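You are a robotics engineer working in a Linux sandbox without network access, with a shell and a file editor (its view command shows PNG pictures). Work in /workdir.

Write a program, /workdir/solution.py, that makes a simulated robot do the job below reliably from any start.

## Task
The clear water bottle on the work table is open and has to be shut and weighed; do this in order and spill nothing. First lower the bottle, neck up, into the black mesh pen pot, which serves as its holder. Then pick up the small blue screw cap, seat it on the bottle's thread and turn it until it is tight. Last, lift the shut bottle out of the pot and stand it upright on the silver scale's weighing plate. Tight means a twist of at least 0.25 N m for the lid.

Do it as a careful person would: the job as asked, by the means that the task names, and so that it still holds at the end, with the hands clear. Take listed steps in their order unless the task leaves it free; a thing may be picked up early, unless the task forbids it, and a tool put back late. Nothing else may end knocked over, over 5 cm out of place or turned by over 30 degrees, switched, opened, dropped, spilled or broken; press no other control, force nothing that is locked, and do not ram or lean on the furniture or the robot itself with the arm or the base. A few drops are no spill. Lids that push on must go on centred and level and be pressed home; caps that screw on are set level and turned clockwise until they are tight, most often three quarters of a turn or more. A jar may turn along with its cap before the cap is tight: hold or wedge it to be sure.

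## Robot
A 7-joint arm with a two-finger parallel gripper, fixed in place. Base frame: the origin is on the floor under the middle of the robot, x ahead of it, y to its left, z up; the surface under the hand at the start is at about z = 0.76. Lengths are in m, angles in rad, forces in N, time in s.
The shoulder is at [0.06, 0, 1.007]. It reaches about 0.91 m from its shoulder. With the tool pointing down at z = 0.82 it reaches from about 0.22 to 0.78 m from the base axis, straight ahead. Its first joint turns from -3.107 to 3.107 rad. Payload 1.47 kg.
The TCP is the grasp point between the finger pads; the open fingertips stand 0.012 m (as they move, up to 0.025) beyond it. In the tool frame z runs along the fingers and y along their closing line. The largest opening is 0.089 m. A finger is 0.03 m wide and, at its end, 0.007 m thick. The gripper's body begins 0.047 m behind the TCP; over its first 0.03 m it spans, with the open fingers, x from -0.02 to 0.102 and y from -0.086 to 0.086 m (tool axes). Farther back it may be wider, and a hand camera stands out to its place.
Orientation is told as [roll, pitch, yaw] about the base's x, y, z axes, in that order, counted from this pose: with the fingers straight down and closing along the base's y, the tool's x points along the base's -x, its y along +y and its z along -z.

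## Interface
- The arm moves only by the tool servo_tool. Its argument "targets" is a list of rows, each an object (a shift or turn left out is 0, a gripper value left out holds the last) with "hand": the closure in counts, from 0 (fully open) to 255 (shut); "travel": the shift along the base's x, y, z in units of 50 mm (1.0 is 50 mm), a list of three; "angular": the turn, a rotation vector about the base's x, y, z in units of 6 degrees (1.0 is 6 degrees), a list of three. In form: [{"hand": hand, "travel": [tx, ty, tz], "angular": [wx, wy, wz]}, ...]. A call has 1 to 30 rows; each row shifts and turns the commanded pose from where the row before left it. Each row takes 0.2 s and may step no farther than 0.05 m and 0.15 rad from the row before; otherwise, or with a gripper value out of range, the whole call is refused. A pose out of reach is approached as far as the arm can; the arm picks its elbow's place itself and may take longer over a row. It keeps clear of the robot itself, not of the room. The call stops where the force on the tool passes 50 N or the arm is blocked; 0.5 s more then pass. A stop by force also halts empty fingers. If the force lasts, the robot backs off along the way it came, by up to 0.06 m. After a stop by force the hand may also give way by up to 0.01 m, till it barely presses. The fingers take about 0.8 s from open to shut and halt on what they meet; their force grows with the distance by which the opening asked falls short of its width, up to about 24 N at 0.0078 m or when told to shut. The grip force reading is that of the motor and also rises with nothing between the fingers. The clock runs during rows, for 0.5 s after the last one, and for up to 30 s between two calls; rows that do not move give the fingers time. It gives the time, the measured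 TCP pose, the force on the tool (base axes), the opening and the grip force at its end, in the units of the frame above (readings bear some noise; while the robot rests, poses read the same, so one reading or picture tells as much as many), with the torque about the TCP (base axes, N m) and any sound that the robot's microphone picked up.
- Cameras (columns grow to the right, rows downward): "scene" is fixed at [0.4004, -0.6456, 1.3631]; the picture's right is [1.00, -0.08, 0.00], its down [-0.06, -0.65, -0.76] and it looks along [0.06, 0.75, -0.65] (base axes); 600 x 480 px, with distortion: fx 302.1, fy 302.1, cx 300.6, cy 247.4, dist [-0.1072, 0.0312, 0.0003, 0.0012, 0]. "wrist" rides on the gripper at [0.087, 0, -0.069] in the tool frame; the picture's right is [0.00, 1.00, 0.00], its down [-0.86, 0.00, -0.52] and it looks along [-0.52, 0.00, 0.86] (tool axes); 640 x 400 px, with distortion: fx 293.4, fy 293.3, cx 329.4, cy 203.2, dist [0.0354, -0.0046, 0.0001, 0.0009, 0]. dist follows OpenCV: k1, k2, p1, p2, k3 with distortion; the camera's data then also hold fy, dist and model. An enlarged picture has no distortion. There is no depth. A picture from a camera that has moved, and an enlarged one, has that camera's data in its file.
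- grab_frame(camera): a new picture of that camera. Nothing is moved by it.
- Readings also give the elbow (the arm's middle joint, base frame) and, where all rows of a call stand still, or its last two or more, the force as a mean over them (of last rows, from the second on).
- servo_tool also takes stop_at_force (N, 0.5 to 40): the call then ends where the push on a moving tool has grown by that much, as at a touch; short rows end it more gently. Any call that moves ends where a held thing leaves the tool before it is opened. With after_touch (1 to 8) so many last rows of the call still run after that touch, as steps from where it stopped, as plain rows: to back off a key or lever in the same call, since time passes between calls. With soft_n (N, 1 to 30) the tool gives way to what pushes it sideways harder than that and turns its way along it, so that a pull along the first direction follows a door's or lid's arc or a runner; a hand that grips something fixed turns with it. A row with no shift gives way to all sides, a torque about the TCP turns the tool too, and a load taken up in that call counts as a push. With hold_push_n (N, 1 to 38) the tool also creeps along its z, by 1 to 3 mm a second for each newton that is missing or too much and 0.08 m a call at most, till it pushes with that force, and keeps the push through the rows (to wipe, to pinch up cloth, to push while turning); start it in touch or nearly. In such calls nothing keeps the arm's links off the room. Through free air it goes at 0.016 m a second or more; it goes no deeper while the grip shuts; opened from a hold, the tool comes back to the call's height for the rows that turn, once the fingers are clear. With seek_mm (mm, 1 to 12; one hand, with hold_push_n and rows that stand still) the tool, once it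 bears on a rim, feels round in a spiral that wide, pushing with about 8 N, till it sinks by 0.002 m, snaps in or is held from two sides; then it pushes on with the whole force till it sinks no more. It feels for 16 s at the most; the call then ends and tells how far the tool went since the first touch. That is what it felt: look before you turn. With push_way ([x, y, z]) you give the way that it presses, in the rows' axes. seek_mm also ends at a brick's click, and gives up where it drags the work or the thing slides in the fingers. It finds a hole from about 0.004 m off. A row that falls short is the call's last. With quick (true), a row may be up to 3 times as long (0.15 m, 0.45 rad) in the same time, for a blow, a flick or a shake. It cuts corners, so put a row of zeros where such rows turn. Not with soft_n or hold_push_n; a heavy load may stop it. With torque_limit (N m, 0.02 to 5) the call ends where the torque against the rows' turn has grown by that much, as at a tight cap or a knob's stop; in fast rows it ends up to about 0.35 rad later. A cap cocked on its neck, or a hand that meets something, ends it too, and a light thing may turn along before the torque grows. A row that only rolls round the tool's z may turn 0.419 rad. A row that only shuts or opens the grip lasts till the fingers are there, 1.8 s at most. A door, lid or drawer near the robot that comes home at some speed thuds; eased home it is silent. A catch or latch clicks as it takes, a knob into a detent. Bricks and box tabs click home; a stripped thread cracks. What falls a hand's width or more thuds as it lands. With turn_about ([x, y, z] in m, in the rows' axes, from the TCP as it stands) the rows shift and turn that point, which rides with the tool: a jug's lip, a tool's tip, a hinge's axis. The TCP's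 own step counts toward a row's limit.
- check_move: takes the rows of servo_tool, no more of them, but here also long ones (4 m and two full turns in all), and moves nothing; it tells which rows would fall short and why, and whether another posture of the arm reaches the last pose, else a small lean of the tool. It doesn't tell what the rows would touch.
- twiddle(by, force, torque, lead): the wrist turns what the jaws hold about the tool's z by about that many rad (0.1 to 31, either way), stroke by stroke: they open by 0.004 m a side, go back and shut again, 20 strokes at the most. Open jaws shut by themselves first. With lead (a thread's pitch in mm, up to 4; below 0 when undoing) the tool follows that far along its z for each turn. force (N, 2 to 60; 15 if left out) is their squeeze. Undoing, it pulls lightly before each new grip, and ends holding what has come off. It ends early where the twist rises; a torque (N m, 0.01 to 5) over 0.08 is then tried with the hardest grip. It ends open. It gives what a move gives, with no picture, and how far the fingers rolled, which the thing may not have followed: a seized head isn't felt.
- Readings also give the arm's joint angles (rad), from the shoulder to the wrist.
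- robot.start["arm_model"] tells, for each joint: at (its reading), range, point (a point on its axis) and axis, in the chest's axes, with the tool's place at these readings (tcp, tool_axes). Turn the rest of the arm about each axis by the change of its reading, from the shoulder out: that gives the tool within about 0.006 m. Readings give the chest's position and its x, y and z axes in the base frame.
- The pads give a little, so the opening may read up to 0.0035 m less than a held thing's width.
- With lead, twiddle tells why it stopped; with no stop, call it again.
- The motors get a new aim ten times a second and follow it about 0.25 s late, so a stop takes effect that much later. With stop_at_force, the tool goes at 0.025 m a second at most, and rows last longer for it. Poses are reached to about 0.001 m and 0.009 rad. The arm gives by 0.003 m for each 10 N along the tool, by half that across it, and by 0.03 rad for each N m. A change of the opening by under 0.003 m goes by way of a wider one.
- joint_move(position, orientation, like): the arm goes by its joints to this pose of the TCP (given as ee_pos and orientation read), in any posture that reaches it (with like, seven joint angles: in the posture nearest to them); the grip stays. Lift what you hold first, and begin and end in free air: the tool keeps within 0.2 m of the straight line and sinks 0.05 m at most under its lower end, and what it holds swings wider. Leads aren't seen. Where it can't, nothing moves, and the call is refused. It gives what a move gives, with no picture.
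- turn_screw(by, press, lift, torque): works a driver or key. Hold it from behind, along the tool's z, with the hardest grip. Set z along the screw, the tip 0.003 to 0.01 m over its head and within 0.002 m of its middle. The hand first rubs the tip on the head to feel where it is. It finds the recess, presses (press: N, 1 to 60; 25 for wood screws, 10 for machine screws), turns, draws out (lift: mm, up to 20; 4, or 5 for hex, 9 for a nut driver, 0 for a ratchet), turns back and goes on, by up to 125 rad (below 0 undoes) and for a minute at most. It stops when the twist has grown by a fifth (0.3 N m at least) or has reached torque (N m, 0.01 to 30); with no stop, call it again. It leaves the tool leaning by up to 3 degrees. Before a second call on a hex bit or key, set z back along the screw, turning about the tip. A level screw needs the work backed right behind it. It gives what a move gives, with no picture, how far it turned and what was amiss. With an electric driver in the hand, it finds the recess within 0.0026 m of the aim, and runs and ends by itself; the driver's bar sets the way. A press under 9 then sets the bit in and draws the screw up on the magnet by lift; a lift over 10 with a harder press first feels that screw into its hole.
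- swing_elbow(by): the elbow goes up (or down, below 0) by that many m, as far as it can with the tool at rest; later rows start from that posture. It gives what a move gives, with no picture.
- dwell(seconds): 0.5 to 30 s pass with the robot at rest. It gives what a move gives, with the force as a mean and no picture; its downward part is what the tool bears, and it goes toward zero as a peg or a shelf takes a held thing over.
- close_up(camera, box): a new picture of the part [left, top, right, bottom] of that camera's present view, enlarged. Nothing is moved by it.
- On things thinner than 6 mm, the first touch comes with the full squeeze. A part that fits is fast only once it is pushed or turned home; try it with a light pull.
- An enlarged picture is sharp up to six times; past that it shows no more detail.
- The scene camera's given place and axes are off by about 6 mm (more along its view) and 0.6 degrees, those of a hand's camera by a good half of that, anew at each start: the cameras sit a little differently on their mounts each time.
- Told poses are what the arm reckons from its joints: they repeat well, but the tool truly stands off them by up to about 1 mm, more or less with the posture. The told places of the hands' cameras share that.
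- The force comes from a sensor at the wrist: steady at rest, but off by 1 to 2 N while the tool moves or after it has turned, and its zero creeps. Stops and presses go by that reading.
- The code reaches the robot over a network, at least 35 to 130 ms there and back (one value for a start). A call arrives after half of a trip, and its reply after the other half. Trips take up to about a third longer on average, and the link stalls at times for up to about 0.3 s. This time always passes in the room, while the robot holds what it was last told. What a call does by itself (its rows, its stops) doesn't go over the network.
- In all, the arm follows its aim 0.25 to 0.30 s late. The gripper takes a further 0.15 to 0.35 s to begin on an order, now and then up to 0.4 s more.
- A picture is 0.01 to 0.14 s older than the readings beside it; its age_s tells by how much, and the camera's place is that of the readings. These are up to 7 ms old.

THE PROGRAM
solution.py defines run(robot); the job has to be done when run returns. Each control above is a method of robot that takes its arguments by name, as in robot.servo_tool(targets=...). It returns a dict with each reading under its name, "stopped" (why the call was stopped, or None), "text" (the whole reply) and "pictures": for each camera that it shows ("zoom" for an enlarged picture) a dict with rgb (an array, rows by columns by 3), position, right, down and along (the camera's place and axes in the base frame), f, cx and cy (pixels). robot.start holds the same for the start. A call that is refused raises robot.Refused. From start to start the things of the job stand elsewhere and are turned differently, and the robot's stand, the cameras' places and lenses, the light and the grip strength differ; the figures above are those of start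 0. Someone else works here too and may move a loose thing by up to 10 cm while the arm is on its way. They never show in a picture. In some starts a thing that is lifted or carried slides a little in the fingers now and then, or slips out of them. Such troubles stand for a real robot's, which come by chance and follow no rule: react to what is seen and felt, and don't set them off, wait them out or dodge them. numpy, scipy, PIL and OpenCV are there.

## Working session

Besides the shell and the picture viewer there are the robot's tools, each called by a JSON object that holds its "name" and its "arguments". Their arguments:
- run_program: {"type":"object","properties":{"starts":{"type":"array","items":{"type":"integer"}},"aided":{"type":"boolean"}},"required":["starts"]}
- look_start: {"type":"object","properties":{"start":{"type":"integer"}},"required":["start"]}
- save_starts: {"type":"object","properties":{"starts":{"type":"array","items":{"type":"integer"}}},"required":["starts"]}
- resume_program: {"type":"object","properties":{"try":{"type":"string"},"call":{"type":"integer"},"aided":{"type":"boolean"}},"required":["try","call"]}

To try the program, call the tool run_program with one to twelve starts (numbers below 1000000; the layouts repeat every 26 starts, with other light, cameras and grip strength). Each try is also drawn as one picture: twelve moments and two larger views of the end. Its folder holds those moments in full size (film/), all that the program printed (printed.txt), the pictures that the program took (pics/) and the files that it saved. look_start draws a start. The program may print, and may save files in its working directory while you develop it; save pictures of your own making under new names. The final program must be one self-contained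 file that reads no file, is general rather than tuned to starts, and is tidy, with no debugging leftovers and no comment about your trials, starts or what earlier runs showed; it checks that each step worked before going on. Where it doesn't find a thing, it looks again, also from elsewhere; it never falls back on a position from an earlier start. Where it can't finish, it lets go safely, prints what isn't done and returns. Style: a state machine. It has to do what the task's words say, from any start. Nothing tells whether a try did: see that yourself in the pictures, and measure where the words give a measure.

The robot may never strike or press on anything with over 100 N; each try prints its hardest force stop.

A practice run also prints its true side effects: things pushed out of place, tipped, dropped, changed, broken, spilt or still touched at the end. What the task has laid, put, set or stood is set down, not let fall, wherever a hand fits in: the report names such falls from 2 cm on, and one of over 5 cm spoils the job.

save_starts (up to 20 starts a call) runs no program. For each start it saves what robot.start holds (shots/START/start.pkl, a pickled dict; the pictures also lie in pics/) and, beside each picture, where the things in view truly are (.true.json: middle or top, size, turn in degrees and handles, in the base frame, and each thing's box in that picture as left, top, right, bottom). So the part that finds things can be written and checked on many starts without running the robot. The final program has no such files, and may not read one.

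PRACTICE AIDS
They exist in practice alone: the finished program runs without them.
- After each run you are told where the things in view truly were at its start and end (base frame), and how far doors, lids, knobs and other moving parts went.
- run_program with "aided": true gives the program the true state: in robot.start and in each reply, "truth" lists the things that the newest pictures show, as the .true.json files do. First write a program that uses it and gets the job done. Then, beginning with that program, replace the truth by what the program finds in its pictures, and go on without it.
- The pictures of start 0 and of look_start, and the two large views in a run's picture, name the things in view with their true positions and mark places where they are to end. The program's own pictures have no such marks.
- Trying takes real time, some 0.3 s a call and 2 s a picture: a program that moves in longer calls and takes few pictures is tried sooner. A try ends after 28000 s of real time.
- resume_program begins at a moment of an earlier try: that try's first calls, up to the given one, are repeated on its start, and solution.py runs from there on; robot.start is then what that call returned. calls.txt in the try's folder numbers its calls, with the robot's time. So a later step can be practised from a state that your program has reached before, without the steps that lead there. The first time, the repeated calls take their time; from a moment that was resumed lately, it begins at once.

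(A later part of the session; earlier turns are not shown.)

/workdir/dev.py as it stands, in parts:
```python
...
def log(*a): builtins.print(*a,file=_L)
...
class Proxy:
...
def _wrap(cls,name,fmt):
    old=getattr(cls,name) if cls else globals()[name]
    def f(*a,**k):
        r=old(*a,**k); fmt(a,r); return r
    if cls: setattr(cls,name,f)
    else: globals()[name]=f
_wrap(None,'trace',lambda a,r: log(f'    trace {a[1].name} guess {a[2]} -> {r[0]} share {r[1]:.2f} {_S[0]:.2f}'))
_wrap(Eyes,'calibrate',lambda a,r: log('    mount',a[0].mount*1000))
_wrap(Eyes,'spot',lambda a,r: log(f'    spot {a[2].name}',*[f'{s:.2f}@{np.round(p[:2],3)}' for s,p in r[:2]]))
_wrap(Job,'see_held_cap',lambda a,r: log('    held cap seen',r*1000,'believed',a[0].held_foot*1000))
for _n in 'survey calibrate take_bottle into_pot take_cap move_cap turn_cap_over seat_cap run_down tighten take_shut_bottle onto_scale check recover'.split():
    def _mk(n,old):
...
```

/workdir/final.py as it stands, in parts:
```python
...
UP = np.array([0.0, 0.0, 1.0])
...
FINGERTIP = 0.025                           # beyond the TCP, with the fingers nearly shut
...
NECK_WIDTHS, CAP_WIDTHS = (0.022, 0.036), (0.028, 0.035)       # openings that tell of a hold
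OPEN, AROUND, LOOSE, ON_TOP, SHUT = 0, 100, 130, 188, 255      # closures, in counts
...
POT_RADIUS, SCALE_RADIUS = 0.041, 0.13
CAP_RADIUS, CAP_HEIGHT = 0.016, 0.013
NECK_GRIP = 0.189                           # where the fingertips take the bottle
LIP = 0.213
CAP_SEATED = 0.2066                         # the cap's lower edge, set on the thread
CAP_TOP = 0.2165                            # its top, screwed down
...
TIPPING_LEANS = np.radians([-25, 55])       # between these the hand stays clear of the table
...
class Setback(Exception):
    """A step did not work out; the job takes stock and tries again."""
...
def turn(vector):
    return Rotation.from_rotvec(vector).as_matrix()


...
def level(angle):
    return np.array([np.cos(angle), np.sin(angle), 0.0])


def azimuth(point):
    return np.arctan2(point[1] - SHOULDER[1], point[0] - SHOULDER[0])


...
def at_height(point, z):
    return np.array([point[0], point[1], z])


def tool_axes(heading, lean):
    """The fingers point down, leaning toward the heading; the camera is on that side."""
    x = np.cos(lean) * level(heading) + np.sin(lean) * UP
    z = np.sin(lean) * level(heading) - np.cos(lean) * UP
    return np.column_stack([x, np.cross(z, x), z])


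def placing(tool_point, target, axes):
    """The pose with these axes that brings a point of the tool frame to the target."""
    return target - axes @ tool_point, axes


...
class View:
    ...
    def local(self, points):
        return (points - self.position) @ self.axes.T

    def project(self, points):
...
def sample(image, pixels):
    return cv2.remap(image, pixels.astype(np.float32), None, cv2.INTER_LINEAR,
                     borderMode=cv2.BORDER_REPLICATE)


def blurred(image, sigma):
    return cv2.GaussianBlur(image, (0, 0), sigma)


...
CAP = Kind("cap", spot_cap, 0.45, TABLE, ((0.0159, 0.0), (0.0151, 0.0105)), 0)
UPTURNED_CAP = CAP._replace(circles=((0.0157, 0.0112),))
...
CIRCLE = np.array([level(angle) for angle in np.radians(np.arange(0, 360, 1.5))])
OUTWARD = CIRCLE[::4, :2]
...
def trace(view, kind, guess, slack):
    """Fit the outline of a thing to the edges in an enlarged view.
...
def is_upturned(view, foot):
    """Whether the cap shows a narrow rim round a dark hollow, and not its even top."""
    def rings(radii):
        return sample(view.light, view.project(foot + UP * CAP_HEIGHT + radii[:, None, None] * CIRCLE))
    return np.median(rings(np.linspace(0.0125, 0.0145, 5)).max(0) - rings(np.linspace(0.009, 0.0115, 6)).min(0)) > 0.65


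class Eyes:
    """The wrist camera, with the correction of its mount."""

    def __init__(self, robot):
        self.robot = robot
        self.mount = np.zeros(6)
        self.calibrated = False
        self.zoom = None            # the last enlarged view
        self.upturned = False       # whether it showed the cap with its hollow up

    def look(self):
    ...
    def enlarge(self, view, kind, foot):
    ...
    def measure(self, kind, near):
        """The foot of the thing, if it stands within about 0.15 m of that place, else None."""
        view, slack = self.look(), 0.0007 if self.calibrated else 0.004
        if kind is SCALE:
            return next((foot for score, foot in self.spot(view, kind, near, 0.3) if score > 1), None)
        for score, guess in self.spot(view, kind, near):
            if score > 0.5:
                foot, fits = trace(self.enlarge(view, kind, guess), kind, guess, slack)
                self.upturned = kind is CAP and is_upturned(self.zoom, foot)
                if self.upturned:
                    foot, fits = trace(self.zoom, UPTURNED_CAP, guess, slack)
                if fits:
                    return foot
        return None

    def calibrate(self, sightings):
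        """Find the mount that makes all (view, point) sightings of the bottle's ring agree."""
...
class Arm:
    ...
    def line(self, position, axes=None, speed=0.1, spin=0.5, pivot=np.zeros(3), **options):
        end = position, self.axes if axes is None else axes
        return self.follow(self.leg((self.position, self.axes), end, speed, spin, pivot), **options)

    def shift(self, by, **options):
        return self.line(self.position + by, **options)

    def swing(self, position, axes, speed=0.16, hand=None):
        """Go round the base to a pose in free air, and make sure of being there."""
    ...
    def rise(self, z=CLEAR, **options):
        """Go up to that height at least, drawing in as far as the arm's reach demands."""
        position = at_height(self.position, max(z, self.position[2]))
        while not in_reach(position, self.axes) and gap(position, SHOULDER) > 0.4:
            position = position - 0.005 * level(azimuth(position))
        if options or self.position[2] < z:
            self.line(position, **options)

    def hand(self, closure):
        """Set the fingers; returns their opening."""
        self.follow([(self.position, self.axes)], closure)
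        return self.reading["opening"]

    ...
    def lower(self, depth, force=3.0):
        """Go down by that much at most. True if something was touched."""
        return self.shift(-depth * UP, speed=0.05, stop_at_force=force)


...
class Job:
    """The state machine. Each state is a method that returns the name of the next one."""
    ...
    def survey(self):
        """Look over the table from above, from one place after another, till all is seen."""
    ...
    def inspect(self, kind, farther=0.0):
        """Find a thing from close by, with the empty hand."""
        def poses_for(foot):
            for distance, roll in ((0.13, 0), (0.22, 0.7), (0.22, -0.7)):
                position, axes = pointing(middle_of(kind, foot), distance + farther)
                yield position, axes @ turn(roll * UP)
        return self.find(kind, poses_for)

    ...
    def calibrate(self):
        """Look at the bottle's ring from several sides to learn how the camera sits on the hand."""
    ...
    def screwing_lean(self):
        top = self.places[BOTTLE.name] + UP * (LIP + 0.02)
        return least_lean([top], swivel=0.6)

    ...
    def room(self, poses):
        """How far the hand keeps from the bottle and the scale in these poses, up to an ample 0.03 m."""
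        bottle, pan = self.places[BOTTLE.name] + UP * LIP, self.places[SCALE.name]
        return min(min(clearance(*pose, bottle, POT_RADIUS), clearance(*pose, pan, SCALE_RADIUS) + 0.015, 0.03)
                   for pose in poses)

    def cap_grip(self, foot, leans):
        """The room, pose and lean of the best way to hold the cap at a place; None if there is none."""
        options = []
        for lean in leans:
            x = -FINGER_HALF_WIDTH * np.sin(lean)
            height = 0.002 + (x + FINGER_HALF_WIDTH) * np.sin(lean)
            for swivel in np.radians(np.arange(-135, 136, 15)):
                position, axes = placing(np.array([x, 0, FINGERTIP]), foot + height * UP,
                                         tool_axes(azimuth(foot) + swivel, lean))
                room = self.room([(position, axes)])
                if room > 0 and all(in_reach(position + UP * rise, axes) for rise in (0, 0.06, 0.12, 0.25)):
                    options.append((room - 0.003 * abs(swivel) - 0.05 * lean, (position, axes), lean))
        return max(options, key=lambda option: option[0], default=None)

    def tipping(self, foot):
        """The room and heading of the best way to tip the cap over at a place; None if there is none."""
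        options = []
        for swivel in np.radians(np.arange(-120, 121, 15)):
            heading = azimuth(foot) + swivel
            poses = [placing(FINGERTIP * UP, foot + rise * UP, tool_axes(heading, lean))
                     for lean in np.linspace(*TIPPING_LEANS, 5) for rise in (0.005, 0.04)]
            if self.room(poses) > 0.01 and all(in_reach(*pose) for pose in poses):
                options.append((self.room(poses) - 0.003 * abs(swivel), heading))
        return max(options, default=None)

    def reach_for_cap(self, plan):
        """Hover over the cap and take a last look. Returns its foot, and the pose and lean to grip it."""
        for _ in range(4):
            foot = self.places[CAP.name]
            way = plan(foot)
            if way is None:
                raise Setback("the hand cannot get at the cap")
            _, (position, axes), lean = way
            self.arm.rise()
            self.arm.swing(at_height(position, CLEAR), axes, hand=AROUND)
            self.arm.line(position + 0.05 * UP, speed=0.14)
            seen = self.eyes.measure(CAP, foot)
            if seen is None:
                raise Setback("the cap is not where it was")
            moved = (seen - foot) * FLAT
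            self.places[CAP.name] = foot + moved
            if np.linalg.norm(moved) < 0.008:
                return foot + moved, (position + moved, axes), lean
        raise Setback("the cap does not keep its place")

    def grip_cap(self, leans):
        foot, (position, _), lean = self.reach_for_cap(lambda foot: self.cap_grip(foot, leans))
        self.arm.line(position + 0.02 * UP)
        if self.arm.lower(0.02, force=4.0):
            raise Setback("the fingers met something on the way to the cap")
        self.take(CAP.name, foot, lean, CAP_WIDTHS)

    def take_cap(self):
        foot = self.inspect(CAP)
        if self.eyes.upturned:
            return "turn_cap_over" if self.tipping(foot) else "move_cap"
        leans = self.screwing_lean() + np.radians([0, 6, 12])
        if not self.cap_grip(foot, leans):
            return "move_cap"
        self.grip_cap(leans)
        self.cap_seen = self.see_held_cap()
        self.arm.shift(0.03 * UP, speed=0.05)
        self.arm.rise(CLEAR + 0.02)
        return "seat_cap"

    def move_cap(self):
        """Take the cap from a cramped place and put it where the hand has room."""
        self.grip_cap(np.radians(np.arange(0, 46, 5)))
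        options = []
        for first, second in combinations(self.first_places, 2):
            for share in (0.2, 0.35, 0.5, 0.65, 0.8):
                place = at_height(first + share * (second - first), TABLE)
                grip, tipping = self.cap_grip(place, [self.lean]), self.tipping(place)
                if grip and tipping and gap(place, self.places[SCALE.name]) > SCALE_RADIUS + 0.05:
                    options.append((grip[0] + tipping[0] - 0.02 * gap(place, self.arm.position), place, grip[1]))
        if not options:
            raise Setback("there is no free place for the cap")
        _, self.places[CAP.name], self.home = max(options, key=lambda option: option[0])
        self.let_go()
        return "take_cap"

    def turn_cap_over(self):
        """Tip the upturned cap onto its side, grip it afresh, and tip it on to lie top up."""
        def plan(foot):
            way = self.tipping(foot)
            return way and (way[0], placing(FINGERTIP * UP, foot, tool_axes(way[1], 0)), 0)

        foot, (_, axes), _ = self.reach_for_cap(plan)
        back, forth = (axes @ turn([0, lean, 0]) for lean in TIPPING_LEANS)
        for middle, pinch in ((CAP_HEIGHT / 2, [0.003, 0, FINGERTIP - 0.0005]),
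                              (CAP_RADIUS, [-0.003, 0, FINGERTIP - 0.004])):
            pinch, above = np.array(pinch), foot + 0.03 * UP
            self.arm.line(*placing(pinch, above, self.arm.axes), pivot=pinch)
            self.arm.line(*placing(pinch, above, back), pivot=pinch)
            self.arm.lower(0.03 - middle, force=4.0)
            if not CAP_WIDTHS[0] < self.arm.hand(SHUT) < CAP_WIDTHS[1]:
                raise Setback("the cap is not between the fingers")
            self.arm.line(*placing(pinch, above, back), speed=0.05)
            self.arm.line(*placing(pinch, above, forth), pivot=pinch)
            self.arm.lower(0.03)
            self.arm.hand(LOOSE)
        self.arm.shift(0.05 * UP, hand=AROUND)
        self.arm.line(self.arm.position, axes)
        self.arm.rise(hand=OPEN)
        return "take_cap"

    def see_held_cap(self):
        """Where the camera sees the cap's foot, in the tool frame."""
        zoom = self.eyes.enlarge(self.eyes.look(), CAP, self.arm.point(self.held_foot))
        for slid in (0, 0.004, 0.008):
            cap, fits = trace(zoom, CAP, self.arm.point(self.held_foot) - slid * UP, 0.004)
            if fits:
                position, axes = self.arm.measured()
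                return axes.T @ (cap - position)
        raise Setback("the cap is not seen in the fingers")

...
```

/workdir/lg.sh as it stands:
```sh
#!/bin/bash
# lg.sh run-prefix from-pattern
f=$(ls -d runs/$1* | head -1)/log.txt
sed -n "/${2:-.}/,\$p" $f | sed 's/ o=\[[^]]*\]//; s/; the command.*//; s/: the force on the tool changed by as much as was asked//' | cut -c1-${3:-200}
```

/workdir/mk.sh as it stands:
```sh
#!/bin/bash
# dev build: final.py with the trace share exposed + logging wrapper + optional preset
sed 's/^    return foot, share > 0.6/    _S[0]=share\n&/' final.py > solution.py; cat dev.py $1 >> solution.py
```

```bash
cd /workdir; cat preset102.py preset102b.py; cat > edit1.py <<'E'
s=open('final.py').read()
def rep(a,b,n=1):
    global s
    assert s.count(a)==n,(s.count(a),a)
    s=s.replace(a,b)

rep('''class Eyes:
''','''def trace_lying_cap(view, guess):
    """Fit a cap that lies on its side to the blue patch in an enlarged view.

    Returns its foot, whether it fits, and the way that its top faces.
    """
    count, patches, sizes, _ = cv2.connectedComponentsWithStats((blurred(view.blue, 1.0) > 0.45).astype(np.uint8))
    if count < 2:
        return guess, False, UP
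    patch = patches == 1 + sizes[1:, cv2.CC_STAT_AREA].argmax()
    extent = (np.argwhere(patch)[:, ::-1] @ OUTWARD.T).max(0)
    scale = view.focal[0] / view.local(guess)[2]

    def discs(values, circles):
        x, y, heading = values
        points = np.concatenate([CIRCLE * radius + UP * along for radius, along in circles])
        return view.project(points @ (turn(heading * UP) @ turn([0, np.pi / 2, 0])).T + [x, y, guess[2] + LYING_MIDDLE])

    def misses(values):
        return ((discs(values, ((0.0152, -0.0052), (0.0152, 0.0052))) @ OUTWARD.T).max(0) - extent) / scale

    fit = min((least_squares(misses, [*guess[:2], heading], x_scale=[0.001, 0.001, 0.1]) for heading in (0, 1, 2)),
              key=lambda fit: fit.cost)
    foot, axis = at_height(fit.x, guess[2]), level(fit.x[2])
    toward = np.sign(axis @ (view.position - foot))
    face = sample(view.light, discs(fit.x, [(radius, 0.0052 * toward) for radius in (0.003, 0.006, 0.009)])[None])
    hollow = np.median(face) < np.percentile(view.light[patch], 75) - 0.5
    _D[:] = fit.x, np.std(fit.fun), np.mean(fit.fun), np.median(face) - np.percentile(view.light[patch], 75), toward
    return foot, np.abs(fit.fun).mean() < 0.0008, -toward * axis if hollow else toward * axis


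def trace_cap(view, guess, slack):
    """The foot of the loose cap, whether it fits, and the way that its top faces."""
    foot, fits, top = *trace(view, CAP, guess, slack), UP
    if is_upturned(view, foot):
        foot, fits, top = *trace(view, UPTURNED_CAP, guess, slack), -UP
    return (foot, fits, top) if fits else trace_lying_cap(view, guess)


class Eyes:
''')
rep('''        self.upturned = False       # whether it showed the cap with its hollow up
''','''        self.cap_top = UP           # the way that the loose cap's top faced at the last look
''')
rep('''                foot, fits = trace(self.enlarge(view, kind, guess), kind, guess, slack)
                self.upturned = kind is CAP and is_upturned(self.zoom, foot)
                if self.upturned:
                    foot, fits = trace(self.zoom, UPTURNED_CAP, guess, slack)
''','''                zoom = self.enlarge(view, kind, guess)
                if kind is CAP:
                    foot, fits, self.cap_top = trace_cap(zoom, guess, slack)
                else:
                    foot, fits = trace(zoom, kind, guess, slack)
''')
rep('''CAP_RADIUS, CAP_HEIGHT = 0.016, 0.013
''','''CAP_RADIUS, CAP_HEIGHT = 0.016, 0.013
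LYING_MIDDLE = 0.015
_D = []
''')
# headings
rep('''def tool_axes(heading, lean):''','''def swivels_across(foot, top, most):
    """The swivels, up to the most, at which the fingers close across a cap whose top faces that way."""
    if top[2]:
        return np.radians(np.arange(-most, most + 1, 15))
    along = (np.arctan2(top[1], top[0]) - azimuth(foot)) % np.pi
    return [swivel for swivel in (along, along - np.pi) if abs(swivel) <= np.radians(most)]


def tool_axes(heading, lean):''')
rep('''    def cap_grip(self, foot, leans):''','''    def cap_grip(self, foot, top, leans):''')
rep('''            for swivel in np.radians(np.arange(-135, 136, 15)):
''','''            for swivel in swivels_across(foot, top, 135):
''')
rep('''    def tipping(self, foot):''','''    def tipping(self, foot, top):''')
rep('''        for swivel in np.radians(np.arange(-120, 121, 15)):
''','''        for swivel in swivels_across(foot, top, 75):
''')
rep('''            way = plan(foot)
''','''            way = plan(foot, self.eyes.cap_top)
''')
rep('''self.reach_for_cap(lambda foot: self.cap_grip(foot, leans))''','''self.reach_for_cap(lambda foot, top: self.cap_grip(foot, top, leans))''')
rep('''        foot = self.inspect(CAP)
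        if self.eyes.upturned:
            return "turn_cap_over" if self.tipping(foot) else "move_cap"
        leans = self.screwing_lean() + np.radians([0, 6, 12])
        if not self.cap_grip(foot, leans):
''','''        foot, top = self.inspect(CAP), self.eyes.cap_top
        if top[2] < 1:
            return "tip_cap" if self.tipping(foot, top) else "move_cap"
        leans = self.screwing_lean() + np.radians([0, 6, 12])
        if not self.cap_grip(foot, top, leans):
''')
rep('''                grip, tipping = self.cap_grip(place, [self.lean]), self.tipping(place)
                if grip and tipping and gap''','''                tipping = self.tipping(place, UP)
                grip = tipping and self.cap_grip(place, level(tipping[1]), [self.lean])
                if grip and gap''')
a=s.index('    def turn_cap_over(self):'); b=s.index('    def see_held_cap(self):')
s=s[:a]+'''    def tip_cap(self):
        """Give the cap a quarter turn: from upturned onto its side, or from there to lie top up."""
        def plan(foot, top):
            way = self.tipping(foot, top)
            return way and (way[0], placing(FINGERTIP * UP, foot, tool_axes(way[1], 0)), 0)

        foot, (_, axes), _ = self.reach_for_cap(plan)
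        lying, backward = not self.eyes.cap_top[2], self.eyes.cap_top @ axes[:, 0] < -0.5
        first, last = (axes @ turn([0, lean, 0]) for lean in TIPPING_LEANS[::-1 if backward else 1])
        pinch = np.array([-0.003, 0, FINGERTIP - 0.004] if lying and not backward else [0.003, 0, FINGERTIP - 0.0005])
        above = foot + 0.03 * UP
        self.arm.line(*placing(pinch, above, axes), pivot=pinch)
        self.arm.line(*placing(pinch, above, first), pivot=pinch)
        self.arm.lower(0.03 - (CAP_RADIUS if lying else CAP_HEIGHT / 2), force=4.0)
        if not CAP_WIDTHS[0] < self.arm.hand(SHUT) < CAP_WIDTHS[1]:
            raise Setback("the cap is not between the fingers")
        self.arm.line(*placing(pinch, above, first), speed=0.05)
        self.arm.line(*placing(pinch, above, last), pivot=pinch)
        self.arm.lower(0.03)
        self.arm.hand(LOOSE)
        self.arm.shift(0.05 * UP, hand=AROUND)
        self.arm.line(self.arm.position, axes)
        self.arm.rise(hand=OPEN)
        return "take_cap"

'''+s[b:]
open('final.py','w').write(s)
d=open('dev.py').read()
d=d.replace('turn_cap_over seat_cap','tip_cap seat_cap')
d=d.replace("_wrap(Eyes,'calibrate'","_wrap(None,'trace_lying_cap',lambda a,r: log('    lying',r,_D))\n_wrap(Eyes,'calibrate'")
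open('dev.py','w').write(d)
E
python edit1.py
cat > exp_side.py <<'E'

def run(robot):
    j=Job(Proxy(robot))
    j.survey(); j.calibrate()
    a=j.arm
    # stand the cap on its side, look from all round, repeat
    foot=j.inspect(CAP)
    if not j.tipping(foot,UP):
        j.move_cap(); j.inspect(CAP)
    j.tip_cap()
    foot=j.inspect(CAP); top=j.eyes.cap_top
    log('EXPECT top towards robot', top)
    for sw in (0,1.2,2.4,3.1,-1.2):
      for h in (0.075,0.25):
        a.rise()
        try:
            a.swing(*placing(FINGERTIP*UP,foot+0.25*UP,tool_axes(azimuth(foot)+sw,0)))
            if h<0.1:
                p=placing(FINGERTIP*UP,foot+0.05*UP,tool_axes(azimuth(foot)+sw,0))
                if j.room([p])<0.01: continue
                a.line(*p,speed=0.14)
            log('SW',sw,h); j.eyes.measure(CAP,foot)
        except Setback as e: log('x',e)
    a.rise()
    st=j.take_cap(); log('->',st)
    if st=='tip_cap': j.tip_cap(); j.inspect(CAP); log('TOP',j.eyes.cap_top)
E
./mk.sh exp_side.py; python -c "import solution"
```

```text
def run(robot):
    j=Job(Proxy(robot)); j.done=1
    j.eyes.mount=np.array([0.4299,3.1244,-0.5078,-0.1563,-0.9106,-0.425])/1000; j.eyes.calibrated=True
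    j.places={'bottle':np.array([0.1926,0.5965,0.764]),'pot':np.array([0.1922,0.5944,0.76]),'scale':np.array([0.38,0.412,PAN]),'cap':np.array([0.222,0.43,0.76])}
    j.first_places=[np.array([-0.006,0.55,0.76]),j.places['pot'],np.array([0.1,0.324,0.76]),j.places['scale']]
    j.survey=lambda: (j.__dict__.pop('survey'),'take_cap')[1]
    j.seat_cap=lambda: 'end'
    j.run()

def run(robot):
    j=Job(Proxy(robot)); j.done=1
    j.eyes.mount=np.array([0.4299,3.1244,-0.5078,-0.1563,-0.9106,-0.425])/1000; j.eyes.calibrated=True
    j.places={'bottle':np.array([0.1926,0.5965,0.764]),'pot':np.array([0.1922,0.5944,0.76]),'scale':np.array([0.38,0.412,PAN]),'cap':np.array([0.222,0.43,0.76])}
    j.first_places=[np.array([-0.006,0.55,0.76]),j.places['pot'],np.array([0.1,0.324,0.76]),j.places['scale']]
    j.survey=lambda: (j.__dict__.pop('survey'),'move_cap')[1]
    j.seat_cap=lambda: 'end'
    j.run()
```

{"name": "run_program", "arguments": {"starts": [0,3,8,14,19,24], "aided": true}}

```text
start 0: the program ran to its end; ended at 166 s after 123 calls; force stops 0; side effects: none; picture: runs/035_start0/film.png
truly, at the start (base frame, m): water bottle middle [0.528, 0.033, 0.866], turned -120.0 degrees; pen pot middle [0.628, -0.111, 0.809], turned -57.0 degrees; kitchen scale pan top [0.343, -0.38, 0.778], turned -90.0 degrees; kitchen scale middle [0.325, -0.38, 0.769], turned -90.0 degrees; kitchen scale tare button middle [0.239, -0.435, 0.779], slid to -0.0 (shut 0.0, open 0.002)
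truly, at the end (base frame, m): water bottle middle [0.528, 0.033, 0.866], turned -120.0 degrees; pen pot middle [0.628, -0.111, 0.809], turned -57.0 degrees; kitchen scale pan top [0.343, -0.38, 0.778], turned -90.0 degrees; lid middle [0.412, -0.104, 0.776], turned -106.0 degrees; kraft box right lip tab middle [0.588, 0.092, 0.821], turned to 90.0 degrees (shut 90.0, open 0.0); kraft box right lid flap middle [0.634, 0.087, 0.827], turned to 77.0 degrees (shut 90.0, open 0.0); kraft box right side wall middle [0.635, 0.094, 0.801], turned to 90.0 degrees (shut 90.0, open 0.0); kraft box lid lip middle [0.572, 0.18, 0.824], turned to 79.0 degrees (shut 90.0, open 0.0); kitchen scale middle [0.325, -0.38, 0.769], turned -90.0 degrees; kraft box front wall middle [0.578, 0.18, 0.801], turned to 90.5 degrees (shut 90.0, open 0.0); kraft box lid middle [0.634, 0.18, 0.843], turned to 90.6 degrees (shut 90.0, open 0.0)
truly, parts that move: kitchen scale tare button slides from 0 (shut) to 2 (open) mm: -0 at the start, -0 to -0 on the way, -0 at the end; kraft box right lid flap turns from 90 (shut) to 0 (open) degrees: 77 at the start, 77 to 77 on the way, 77 at the end; kraft box lid turns from 90 (shut) to 0 (open) degrees: 90.6 at the start, 90.6 to 90.6 on the way, 90.6 at the end; kraft box lid lip turns from 90 (shut) to 0 (open) degrees: 79 at the start, 79 to 79 on the way, 79 at the end; kraft box right side wall turns from 90 (shut) to 0 (open) degrees: 90 at the start, 90 to 90 on the way, 90 at the end; kraft box front wall turns from 90 (shut) to 0 (open) degrees: 90.5 at the start, 90.5 to 90.5 on the way, 90.5 at the end; kraft box left lid flap turns from 90 (shut) to 0 (open) degrees: 77 at the start, 77 to 77 on the way, 77 at the end; kraft box right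 lip tab turns from 90 (shut) to 0 (open) degrees: 90 at the start, 90 to 90 on the way, 90 at the end

start 3: the program ran to its end; ended at 141 s after 105 calls; force stops 0; side effects: none; picture: runs/035_start3/film.png
truly, at the start (base frame, m): water bottle middle [0.584, 0.061, 0.866], turned -135.0 degrees; pen pot middle [0.607, -0.176, 0.809], turned -100.0 degrees; kitchen scale pan top [0.468, -0.38, 0.778], turned -90.0 degrees; lid middle [0.38, -0.1, 0.766], turned -90.0 degrees; kraft box right lip tab middle [0.713, 0.092, 0.821], turned to 90.0 degrees (shut 90.0, open 0.0); kraft box right lid flap middle [0.759, 0.087, 0.827], turned to 77.0 degrees (shut 90.0, open 0.0); kraft box lid lip middle [0.697, 0.18, 0.824], turned to 79.0 degrees (shut 90.0, open 0.0); kraft box right side wall middle [0.76, 0.094, 0.801], turned to 90.0 degrees (shut 90.0, open 0.0); kraft box front wall middle [0.703, 0.18, 0.801], turned to 90.5 degrees (shut 90.0, open 0.0)
truly, at the end (base frame, m): water bottle middle [0.584, 0.061, 0.866], turned -135.0 degrees; pen pot middle [0.607, -0.176, 0.809], turned -100.0 degrees; kitchen scale pan top [0.468, -0.38, 0.778], turned -90.0 degrees; lid middle [0.356, -0.123, 0.776], turned -67.0 degrees; kitchen scale middle [0.45, -0.38, 0.769], turned -90.0 degrees; kitchen scale tare button middle [0.364, -0.435, 0.779], slid to -0.0 (shut 0.0, open 0.002)
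truly, parts that move: kraft box right lip tab turns from 90 (shut) to 0 (open) degrees: 90 at the start, 90 to 90 on the way, 90 at the end; kraft box right lid flap turns from 90 (shut) to 0 (open) degrees: 77 at the start, 77 to 77 on the way, 77 at the end; kraft box lid lip turns from 90 (shut) to 0 (open) degrees: 79 at the start, 79 to 79 on the way, 79 at the end; kraft box right side wall turns from 90 (shut) to 0 (open) degrees: 90 at the start, 90 to 90 on the way, 90 at the end; kraft box front wall turns from 90 (shut) to 0 (open) degrees: 90.5 at the start, 90.5 to 90.5 on the way, 90.5 at the end; kraft box lid turns from 90 (shut) to 0 (open) degrees: 90.6 at the start, 90.6 to 90.6 on the way, 90.6 at the end; kraft box left lip tab turns from 90 (shut) to 0 (open) degrees: 90 at the start, 90 to 90 on the way, 90 at the end; kraft box left lid flap turns from 90 (shut) to 0 (open) degrees: 77 at the start, 77 to 77 on the way, 77 at the end

start 8: the program ran to its end; ended at 144 s after 105 calls; force stops 0; side effects: none; picture: runs/035_start8/film.png
truly, at the start (base frame, m): water bottle middle [0.564, 0.067, 0.866], turned 104.0 degrees; pen pot middle [0.552, -0.117, 0.809], turned -69.0 degrees; kitchen scale pan top [0.389, -0.38, 0.778], turned -90.0 degrees; kraft box lid lip middle [0.618, 0.18, 0.824], turned to 79.0 degrees (shut 90.0, open 0.0); kraft box right lid flap middle [0.68, 0.087, 0.827], turned to 77.0 degrees (shut 90.0, open 0.0); kraft box lid middle [0.68, 0.18, 0.843], turned to 90.6 degrees (shut 90.0, open 0.0); kraft box front wall middle [0.624, 0.18, 0.801], turned to 90.5 degrees (shut 90.0, open 0.0); kraft box right side wall middle [0.681, 0.094, 0.801], turned to 90.0 degrees (shut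 90.0, open 0.0)
truly, at the end (base frame, m): water bottle middle [0.564, 0.067, 0.866], turned 104.0 degrees; pen pot middle [0.552, -0.117, 0.809], turned -69.0 degrees; kitchen scale pan top [0.389, -0.38, 0.778], turned -90.0 degrees; lid middle [0.274, -0.115, 0.776], turned -42.0 degrees; kitchen scale middle [0.371, -0.38, 0.769], turned -90.0 degrees; kitchen scale tare button middle [0.285, -0.435, 0.779], slid to -0.0 (shut 0.0, open 0.002)
truly, parts that move: kraft box lid lip turns from 90 (shut) to 0 (open) degrees: 79 at the start, 79 to 79 on the way, 79 at the end; kraft box right lid flap turns from 90 (shut) to 0 (open) degrees: 77 at the start, 77 to 77 on the way, 77 at the end; kraft box lid turns from 90 (shut) to 0 (open) degrees: 90.6 at the start, 90.6 to 90.6 on the way, 90.6 at the end; kraft box front wall turns from 90 (shut) to 0 (open) degrees: 90.5 at the start, 90.5 to 90.5 on the way, 90.5 at the end; kraft box right side wall turns from 90 (shut) to 0 (open) degrees: 90 at the start, 90 to 90 on the way, 90 at the end; kraft box left lid flap turns from 90 (shut) to 0 (open) degrees: 77 at the start, 77 to 77 on the way, 77 at the end; kraft box back wall turns from 90 (shut) to 0 (open) degrees: 90.1 at the start, 90.1 to 90.1 on the way, 90.1 at the end; kraft box right lip tab turns from 90 (shut) to 0 (open) degrees: 90 at the start, 90 to 90 on the way, 90 at the end

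start 14: the program ran to its end; ended at 135 s after 102 calls; force stops 0; side effects: none; picture: runs/035_start14/film.png
truly, at the start (base frame, m): water bottle middle [-0.007, 0.563, 0.866], turned -97.0 degrees; pen pot middle [0.267, 0.619, 0.809], turned 120.0 degrees; kitchen scale pan top [0.43, 0.386, 0.778], turned 0.0 degrees; kitchen scale middle [0.43, 0.368, 0.769], turned 0.0 degrees; kitchen scale tare button middle [0.485, 0.282, 0.779], slid to -0.0 (shut 0.0, open 0.002); lid middle [0.15, 0.298, 0.766], turned 0.0 degrees
truly, at the end (base frame, m): water bottle middle [-0.007, 0.563, 0.866], turned -97.0 degrees; pen pot middle [0.267, 0.619, 0.809], turned 120.0 degrees; kitchen scale pan top [0.43, 0.386, 0.778], turned 0.0 degrees; lid middle [0.153, 0.297, 0.766], turned 8.0 degrees; kitchen scale middle [0.43, 0.368, 0.769], turned 0.0 degrees; kitchen scale tare button middle [0.485, 0.282, 0.779], slid to -0.0 (shut 0.0, open 0.002)
truly, parts that move: kitchen scale tare button slides from 0 (shut) to 2 (open) mm: -0 at the start, -0 to -0 on the way, -0 at the end; kraft box right lid flap turns from 90 (shut) to 0 (open) degrees: 77 at the start, 77 to 77 on the way, 77 at the end; kraft box lid turns from 90 (shut) to 0 (open) degrees: 90.6 at the start, 90.6 to 90.6 on the way, 90.6 at the end; kraft box lid lip turns from 90 (shut) to 0 (open) degrees: 79 at the start, 79 to 79 on the way, 79 at the end; kraft box right side wall turns from 90 (shut) to 0 (open) degrees: 90 at the start, 90 to 90 on the way, 90 at the end; kraft box front wall turns from 90 (shut) to 0 (open) degrees: 90.5 at the start, 90.5 to 90.5 on the way, 90.5 at the end; kraft box left lid flap turns from 90 (shut) to 0 (open)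 degrees: 77 at the start, 77 to 77 on the way, 77 at the end; kraft box right lip tab turns from 90 (shut) to 0 (open) degrees: 90 at the start, 90 to 90 on the way, 90 at the end

start 19: the program crashed; ended at 46 s after 33 calls; force stops 0; side effects: water/cap is still touched; picture: runs/035_start19/film.png
truly, at the start (base frame, m): water bottle middle [0.378, 0.458, 0.866], turned -122.0 degrees; pen pot middle [0.536, 0.399, 0.809], turned 162.0 degrees; kitchen scale pan top [0.611, 0.074, 0.778], turned -45.0 degrees; lid middle [0.351, 0.209, 0.766], turned -45.0 degrees
truly, at the end (base frame, m): water bottle middle [0.378, 0.458, 0.866], turned -122.0 degrees; pen pot middle [0.536, 0.399, 0.809], turned 162.0 degrees; kitchen scale pan top [0.611, 0.074, 0.778], turned -45.0 degrees; lid middle [0.351, 0.21, 0.781], turned -52.0 degrees; kitchen scale middle [0.598, 0.061, 0.769], turned -45.0 degrees; kitchen scale tare button middle [0.576, -0.039, 0.779], slid to -0.0 (shut 0.0, open 0.002); kraft box lid lip middle [0.377, 0.632, 0.824], turned to 79.0 degrees (shut 90.0, open 0.0); kraft box right lid flap middle [0.486, 0.61, 0.827], turned to 77.0 degrees (shut 90.0, open 0.0); kraft box front wall middle [0.381, 0.636, 0.801], turned to 90.5 degrees (shut 90.0, open 0.0)
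truly, parts that move: kraft box right lip tab turns from 90 (shut) to 0 (open) degrees: 90 at the start, 90 to 90 on the way, 90 at the end; kraft box lid lip turns from 90 (shut) to 0 (open) degrees: 79 at the start, 79 to 79 on the way, 79 at the end; kraft box right lid flap turns from 90 (shut) to 0 (open) degrees: 77 at the start, 77 to 77 on the way, 77 at the end; kraft box lid turns from 90 (shut) to 0 (open) degrees: 90.6 at the start, 90.6 to 90.6 on the way, 90.6 at the end; kraft box front wall turns from 90 (shut) to 0 (open) degrees: 90.5 at the start, 90.5 to 90.5 on the way, 90.5 at the end; kraft box right side wall turns from 90 (shut) to 0 (open) degrees: 90 at the start, 90 to 90 on the way, 90 at the end; kraft box left lid flap turns from 90 (shut) to 0 (open) degrees: 77 at the start, 77 to 77 on the way, 77 at the end; kitchen scale tare button slides from 0 (shut) to 2 (open) mm: -0 at the start, -0 to -0 on the way, -0 at the end
Traceback (most recent call last):
  File "solution.py", line 1210, in run
    j.tip_cap()
    ~~~~~~~~~^^
  File "solution.py", line 1196, in f
    def f(self): log('STATE',n); return old(self)
                                        ~~~^^^^^^
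  File "solution.py", line 979, in tip_cap
    self.arm.lower(0.03)
    ~~~~~~~~~~~~~~^^^^^^
  File "solution.py", line 601, in lower
    return self.shift(-depth * UP, speed=0.05, stop_at_force=force)
           ~~~~~~~~~~^^^^^^^^^^^^^^^^^^^^^^^^^^^^^^^^^^^^^^^^^^^^^^
  File "solution.py", line 534, in shift
    return self.line(self.position + by, **options)
           ~~~~~~~~~^^^^^^^^^^^^^^^^^^^^^^^^^^^^^^^
  File "solution.py", line 531, in line
    return self.follow(self.leg((self.position, self.axes), end, speed, spin, pivot), **options)
           ~~~~~~~~~~~^^^^^^^^^^^^^^^^^^^^^^^^^^^^^^^^^^^^^^^^^^^^^^^^^^^^^^^^^^^^^^^^^^^^^^^^^^
  File "solution.py", line 510, in follow
    raise OutOfReach("a pose is out of reach")
<run_path>.OutOfReach: a pose is out of reach

start 24: the program ran to its end; ended at 134 s after 105 calls; force stops 0; side effects: none; picture: runs/035_start24/film.png
truly, at the start (base frame, m): water bottle middle [-0.006, 0.55, 0.866], turned 2.0 degrees; pen pot middle [0.192, 0.595, 0.809], turned -11.0 degrees; kitchen scale pan top [0.38, 0.412, 0.778], turned 0.0 degrees; kraft box right lip tab middle [-0.093, 0.657, 0.821], turned to 90.0 degrees (shut 90.0, open 0.0); kraft box lid lip middle [-0.18, 0.641, 0.824], turned to 79.0 degrees (shut 90.0, open 0.0); kraft box right lid flap middle [-0.088, 0.703, 0.827], turned to 77.0 degrees (shut 90.0, open 0.0); lid middle [0.1, 0.324, 0.766], turned 0.0 degrees; kraft box lid middle [-0.18, 0.703, 0.843], turned to 90.6 degrees (shut 90.0, open 0.0); kraft box front wall middle [-0.18, 0.647, 0.801], turned to 90.5 degrees (shut 90.0, open 0.0); kraft box right side wall middle [-0.094, 0.704, 0.801], turned to 90.0 degrees (shut 90.0, open 0.0)
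truly, at the end (base frame, m): water bottle middle [-0.006, 0.55, 0.866], turned 2.0 degrees; pen pot middle [0.192, 0.595, 0.809], turned -11.0 degrees; kitchen scale pan top [0.38, 0.412, 0.778], turned 0.0 degrees; lid middle [0.118, 0.295, 0.776], turned 26.0 degrees; kitchen scale middle [0.38, 0.394, 0.769], turned 0.0 degrees; kitchen scale tare button middle [0.435, 0.308, 0.779], slid to -0.0 (shut 0.0, open 0.002)
truly, parts that move: kraft box right lip tab turns from 90 (shut) to 0 (open) degrees: 90 at the start, 90 to 90 on the way, 90 at the end; kraft box lid lip turns from 90 (shut) to 0 (open) degrees: 79 at the start, 79 to 79 on the way, 79 at the end; kraft box right lid flap turns from 90 (shut) to 0 (open) degrees: 77 at the start, 77 to 77 on the way, 77 at the end; kraft box lid turns from 90 (shut) to 0 (open) degrees: 90.6 at the start, 90.6 to 90.6 on the way, 90.6 at the end; kraft box front wall turns from 90 (shut) to 0 (open) degrees: 90.5 at the start, 90.5 to 90.5 on the way, 90.5 at the end; kraft box right side wall turns from 90 (shut) to 0 (open) degrees: 90 at the start, 90 to 90 on the way, 90 at the end; kraft box left lid flap turns from 90 (shut) to 0 (open) degrees: 77 at the start, 77 to 77 on the way, 77 at the end; kitchen scale tare button slides from 0 (shut) to 2 (open) mm: -0 at the start, -0 to -0 on the way, -0 at the end
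```

```bash
cd /workdir; for s in 0 3 8 14 24; do echo == $s; ./lg.sh 035_start$s/ 'STATE tip_cap' 230 >/dev/null 2>&1; sed -n '/STATE tip_cap/,$p' runs/035_start$s/log.txt | grep -E 'lying|SW|^x|->  *[a-z]|TOP|STATE|^->' | sed 's/array(//g; s/np.float[0-9]*(//g; s/np.//g; s/)//g; s/\([0-9]\.[0-9]\{4\}\)[0-9]*/\1/g' | cut -c1-170 | paste -sd' ' | sed 's/SW/\nSW/g; s/STATE/\nSTATE/g; s/  */ /g'; done; tail -12 runs/035_start19/log.txt | cut -c1-260
```

```text
== 0

STATE tip_cap 
SW 0 0.075 
SW 0 0.25 
SW 1.2 0.075 lying ([ 0.4192, -0.0941, 0.76 ], False_, [0.6031, 0.7977, 0. ] [[ 0.4192, -0.0941, 0.9234], 0.0015, -0.0002, 0.2999, 1.0] 
SW 1.2 0.25 
SW 2.4 0.075 
SW 2.4 0.25 
SW 3.1 0.075 
SW 3.1 0.25 
SW -1.2 0.075 
SW -1.2 0.25 
STATE take_cap -> tip_cap 
STATE tip_cap lying ([ 0.4114, -0.1044, 0.76 ], True_, [ 0.9568, -0.2907, -0. ] [[ 0.4114, -0.1044, 2.8466], 0.0003, 9.1608e-05, -0.1342, -1.0] TOP [ 0.9568 -0.2907 -0. ]
== 3

STATE tip_cap 
SW 0 0.075 
SW 0 0.25 
SW 1.2 0.075 
SW 1.2 0.25 
SW 2.4 0.075 
SW 2.4 0.25 
SW 3.1 0.075 
SW 3.1 0.25 
SW -1.2 0.075 
SW -1.2 0.25 
STATE take_cap -> tip_cap 
STATE tip_cap lying ([ 0.3546, -0.1244, 0.76 ], True_, [0.9279, 0.3728, 0. ] [[ 0.3546, -0.1244, 0.3821], 0.0005, -0.0002, 0.0659, 1.0] TOP [0.9279 0.3728 0. ]
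== 8

STATE tip_cap 
SW 0 0.075 
SW 0 0.25 
SW 1.2 0.075 
SW 1.2 0.25 
SW 2.4 0.075 
SW 2.4 0.25 
SW 3.1 0.075 
SW 3.1 0.25 
SW -1.2 0.075 
SW -1.2 0.25 
STATE take_cap -> tip_cap 
STATE tip_cap lying ([ 0.2743, -0.1145, 0.76 ], True_, [0.6757, 0.7372, 0. ] [[ 0.2743, -0.1145, 0.8289], 0.0004, -0.0002, -0.0205, 1.0] TOP [0.6757 0.7372 0. ]
== 14

STATE tip_cap lying ([0.1526, 0.2972, 0.76 ], True_, [ 0.4872, -0.8733, -0. ] [[0.1526, 0.2972, 2.0797], 0.0004, -0.0003, -0.6711, 1.0] 
SW 0 0.075 lying ([0.1533, 0.297 , 0.76 ], True_, [ 0.4511, -0.8925, -0. ] [[0.1533, 0.297 , 2.0388], 0.0004, -0.0004, -0.7865, 1.0] 
SW 0 0.25 lying ([0.1524, 0.2971, 0.76 ], True_, [ 0.4846, -0.8747, -0. ] [[0.1524, 0.2971, 2.0767], 0.0004, -0.0003, -0.6796, 1.0] 
SW 1.2 0.075 lying ([0.1526, 0.2976, 0.76 ], True_, [ 0.5154, -0.857 , -0. ] [[0.1526, 0.2976, 2.1123], 0.0002, -0.0005, -0.7871, 1.0] 
SW 1.2 0.25 lying ([0.1522, 0.2966, 0.76 ], True_, [ 0.4947, -0.8691, -0. ] [[0.1522, 0.2966, 2.0883], 0.0003, -0.0003, -0.6053, 1.0] 
SW 2.4 0.075 lying ([0.1524, 0.2968, 0.76 ], True_, [ 0.49 , -0.8717, -0. ] [[0.1524, 0.2968, 2.0829], 0.0004, -0.0005, -0.0257, -1.0] 
SW 2.4 0.25 lying ([0.1525, 0.2964, 0.76 ], True_, [ 0.48 , -0.8773, 0. ] [[ 0.1525, 0.2964, -1.0702], 0.0004, -0.0003, -0.0224, 1.0] 
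SW 3.1 0.075 lying ([0.1521, 0.297 , 0.76 ], True_, [ 0.4183, -0.9083, -0. ] [[0.1521, 0.297 , 2.0024], 0.0005, -0.0003, -0.0930, -1.0] 
SW 3.1 0.25 lying ([0.1528, 0.2969, 0.76 ], True_, [ 0.4812, -0.8766, 0. ] [[ 0.1528, 0.2969, -1.0687], 0.0002, -0.0002, -0.1025, 1.0] 
SW -1.2 0.075 lying ([0.1524, 0.2971, 0.76 ], True_, [ 0.5076, -0.8616, -0. ] [[0.1524, 0.2971, 2.1032], 0.0003, -0.0001, 0.2022, -1.0] 
SW -1.2 0.25 lying ([0.1529, 0.2978, 0.76 ], True_, [ 0.4899, -0.8718, -0. ] [[0.1529, 0.2978, 2.0828], 0.0003, -0.0001, -0.1085, -1.0] 
STATE take_cap lying ([0.1523, 0.2968, 0.76 ], True_, [ 0.4862, -0.8738, -0. ] [[0.1523, 0.2968, 2.0786], 0.0004, -0.0003, -0.6944, 1.0] -> tip_cap 
STATE tip_cap lying ([0.1529, 0.2977, 0.76 ], True_, [ 0.4862, -0.8739, 0. ] [[ 0.1529, 0.2977, -1.0631], 0.0002, -0.0005, -0.7774, -1.0] TOP [0. 0. 1.]
== 24

STATE tip_cap 
SW 0 0.075 
SW 0 0.25 
SW 1.2 0.075 
SW 1.2 0.25 lying ([0.1142, 0.3064, 0.76 ], False_, [-0.8537, 0.5208, 0. ] [[0.1142, 0.3064, 2.5938], 0.0026, -0.0021, -0.0207, 1.0] 
SW 2.4 0.075 
SW 2.4 0.25 
SW 3.1 0.075 
SW 3.1 0.25 
SW -1.2 0.075 
SW -1.2 0.25 
STATE take_cap -> tip_cap 
STATE tip_cap lying ([0.1177, 0.2954, 0.76 ], True_, [-0.5206, 0.8538, 0. ] [[0.1177, 0.2954, 2.1183], 0.0008, -0.0006, 0.0234, 1.0] TOP [-0.5206 0.8538 0. ]
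    trace cap guess [0.3504 0.211  0.76  ] -> [0.3502 0.2103 0.7598] share 1.00 1.00
  27 servo n2  t=34 p=[0.3477 0.2084 0.8142] o=[-0.004  0.    -2.513] F=[-0.5 -0.5  0.6] T=[ 0.06 -0.09 -0.09] w=0.054 g=0.0
  28 servo n5  t=36 p=[0.3563 0.2147 0.8137] o=[ 0.005 -0.436 -2.517] F=[-0.7 -0.5  0.8] T=[ 0.08 -0.15 -0.1 ] w=0.054 g=0.0
  29 servo n3 {'stop_at_force': 4.0} t=37 p=[0.3566 0.2148 0.7899] o=[ 0.003 -0.436 -2.517] F=[0.4 0.  0. ] T=[ 0.    0.06 -0.01] w=0.054 g=0.0
  30 servo n1  t=39 p=[0.3565 0.2148 0.79  ] o=[ 0.003 -0.436 -2.517] F=[0.5 0.2 0.4] T=[-0.01  0.05 -0.01] w=0.0313 g=27.8
      TRUE lid [0.35, 0.21, 0.767] y-45.0 t0
  31 servo n3  t=40 p=[0.3561 0.2142 0.8136] o=[ 0.003 -0.436 -2.517] F=[ 0.3 -0.1 -0.1] T=[ 0.01  0.04 -0.02] w=0.0313 g=27.6
      TRUE lid [0.35, 0.209, 0.79] y-45.0 t0
  32 servo n14  t=45 p=[0.3325 0.1975 0.8018] o=[ 0.005  0.958 -2.514] F=[-0.8 -0.5 -1.4] T=[ 0.16 -0.17  0.  ] w=0.0313 g=27.9
      TRUE lid [0.351, 0.21, 0.791] y-52.0 t80
  33 servo n4 {'stop_at_force': 3.0} t=46 p=[0.3326 0.1974 0.792 ] o=[ 0.004  0.956 -2.515] F=[ 0.  -0.4  0. ] T=[0.03 0.01 0.03] w=0.0313 g=27.8 out of reach, approached as far as the arm can: row 2 (row 2: joint 5 at its end (1 is at the should
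      TRUE lid [0.351, 0.21, 0.781] y-52.0 t80
```

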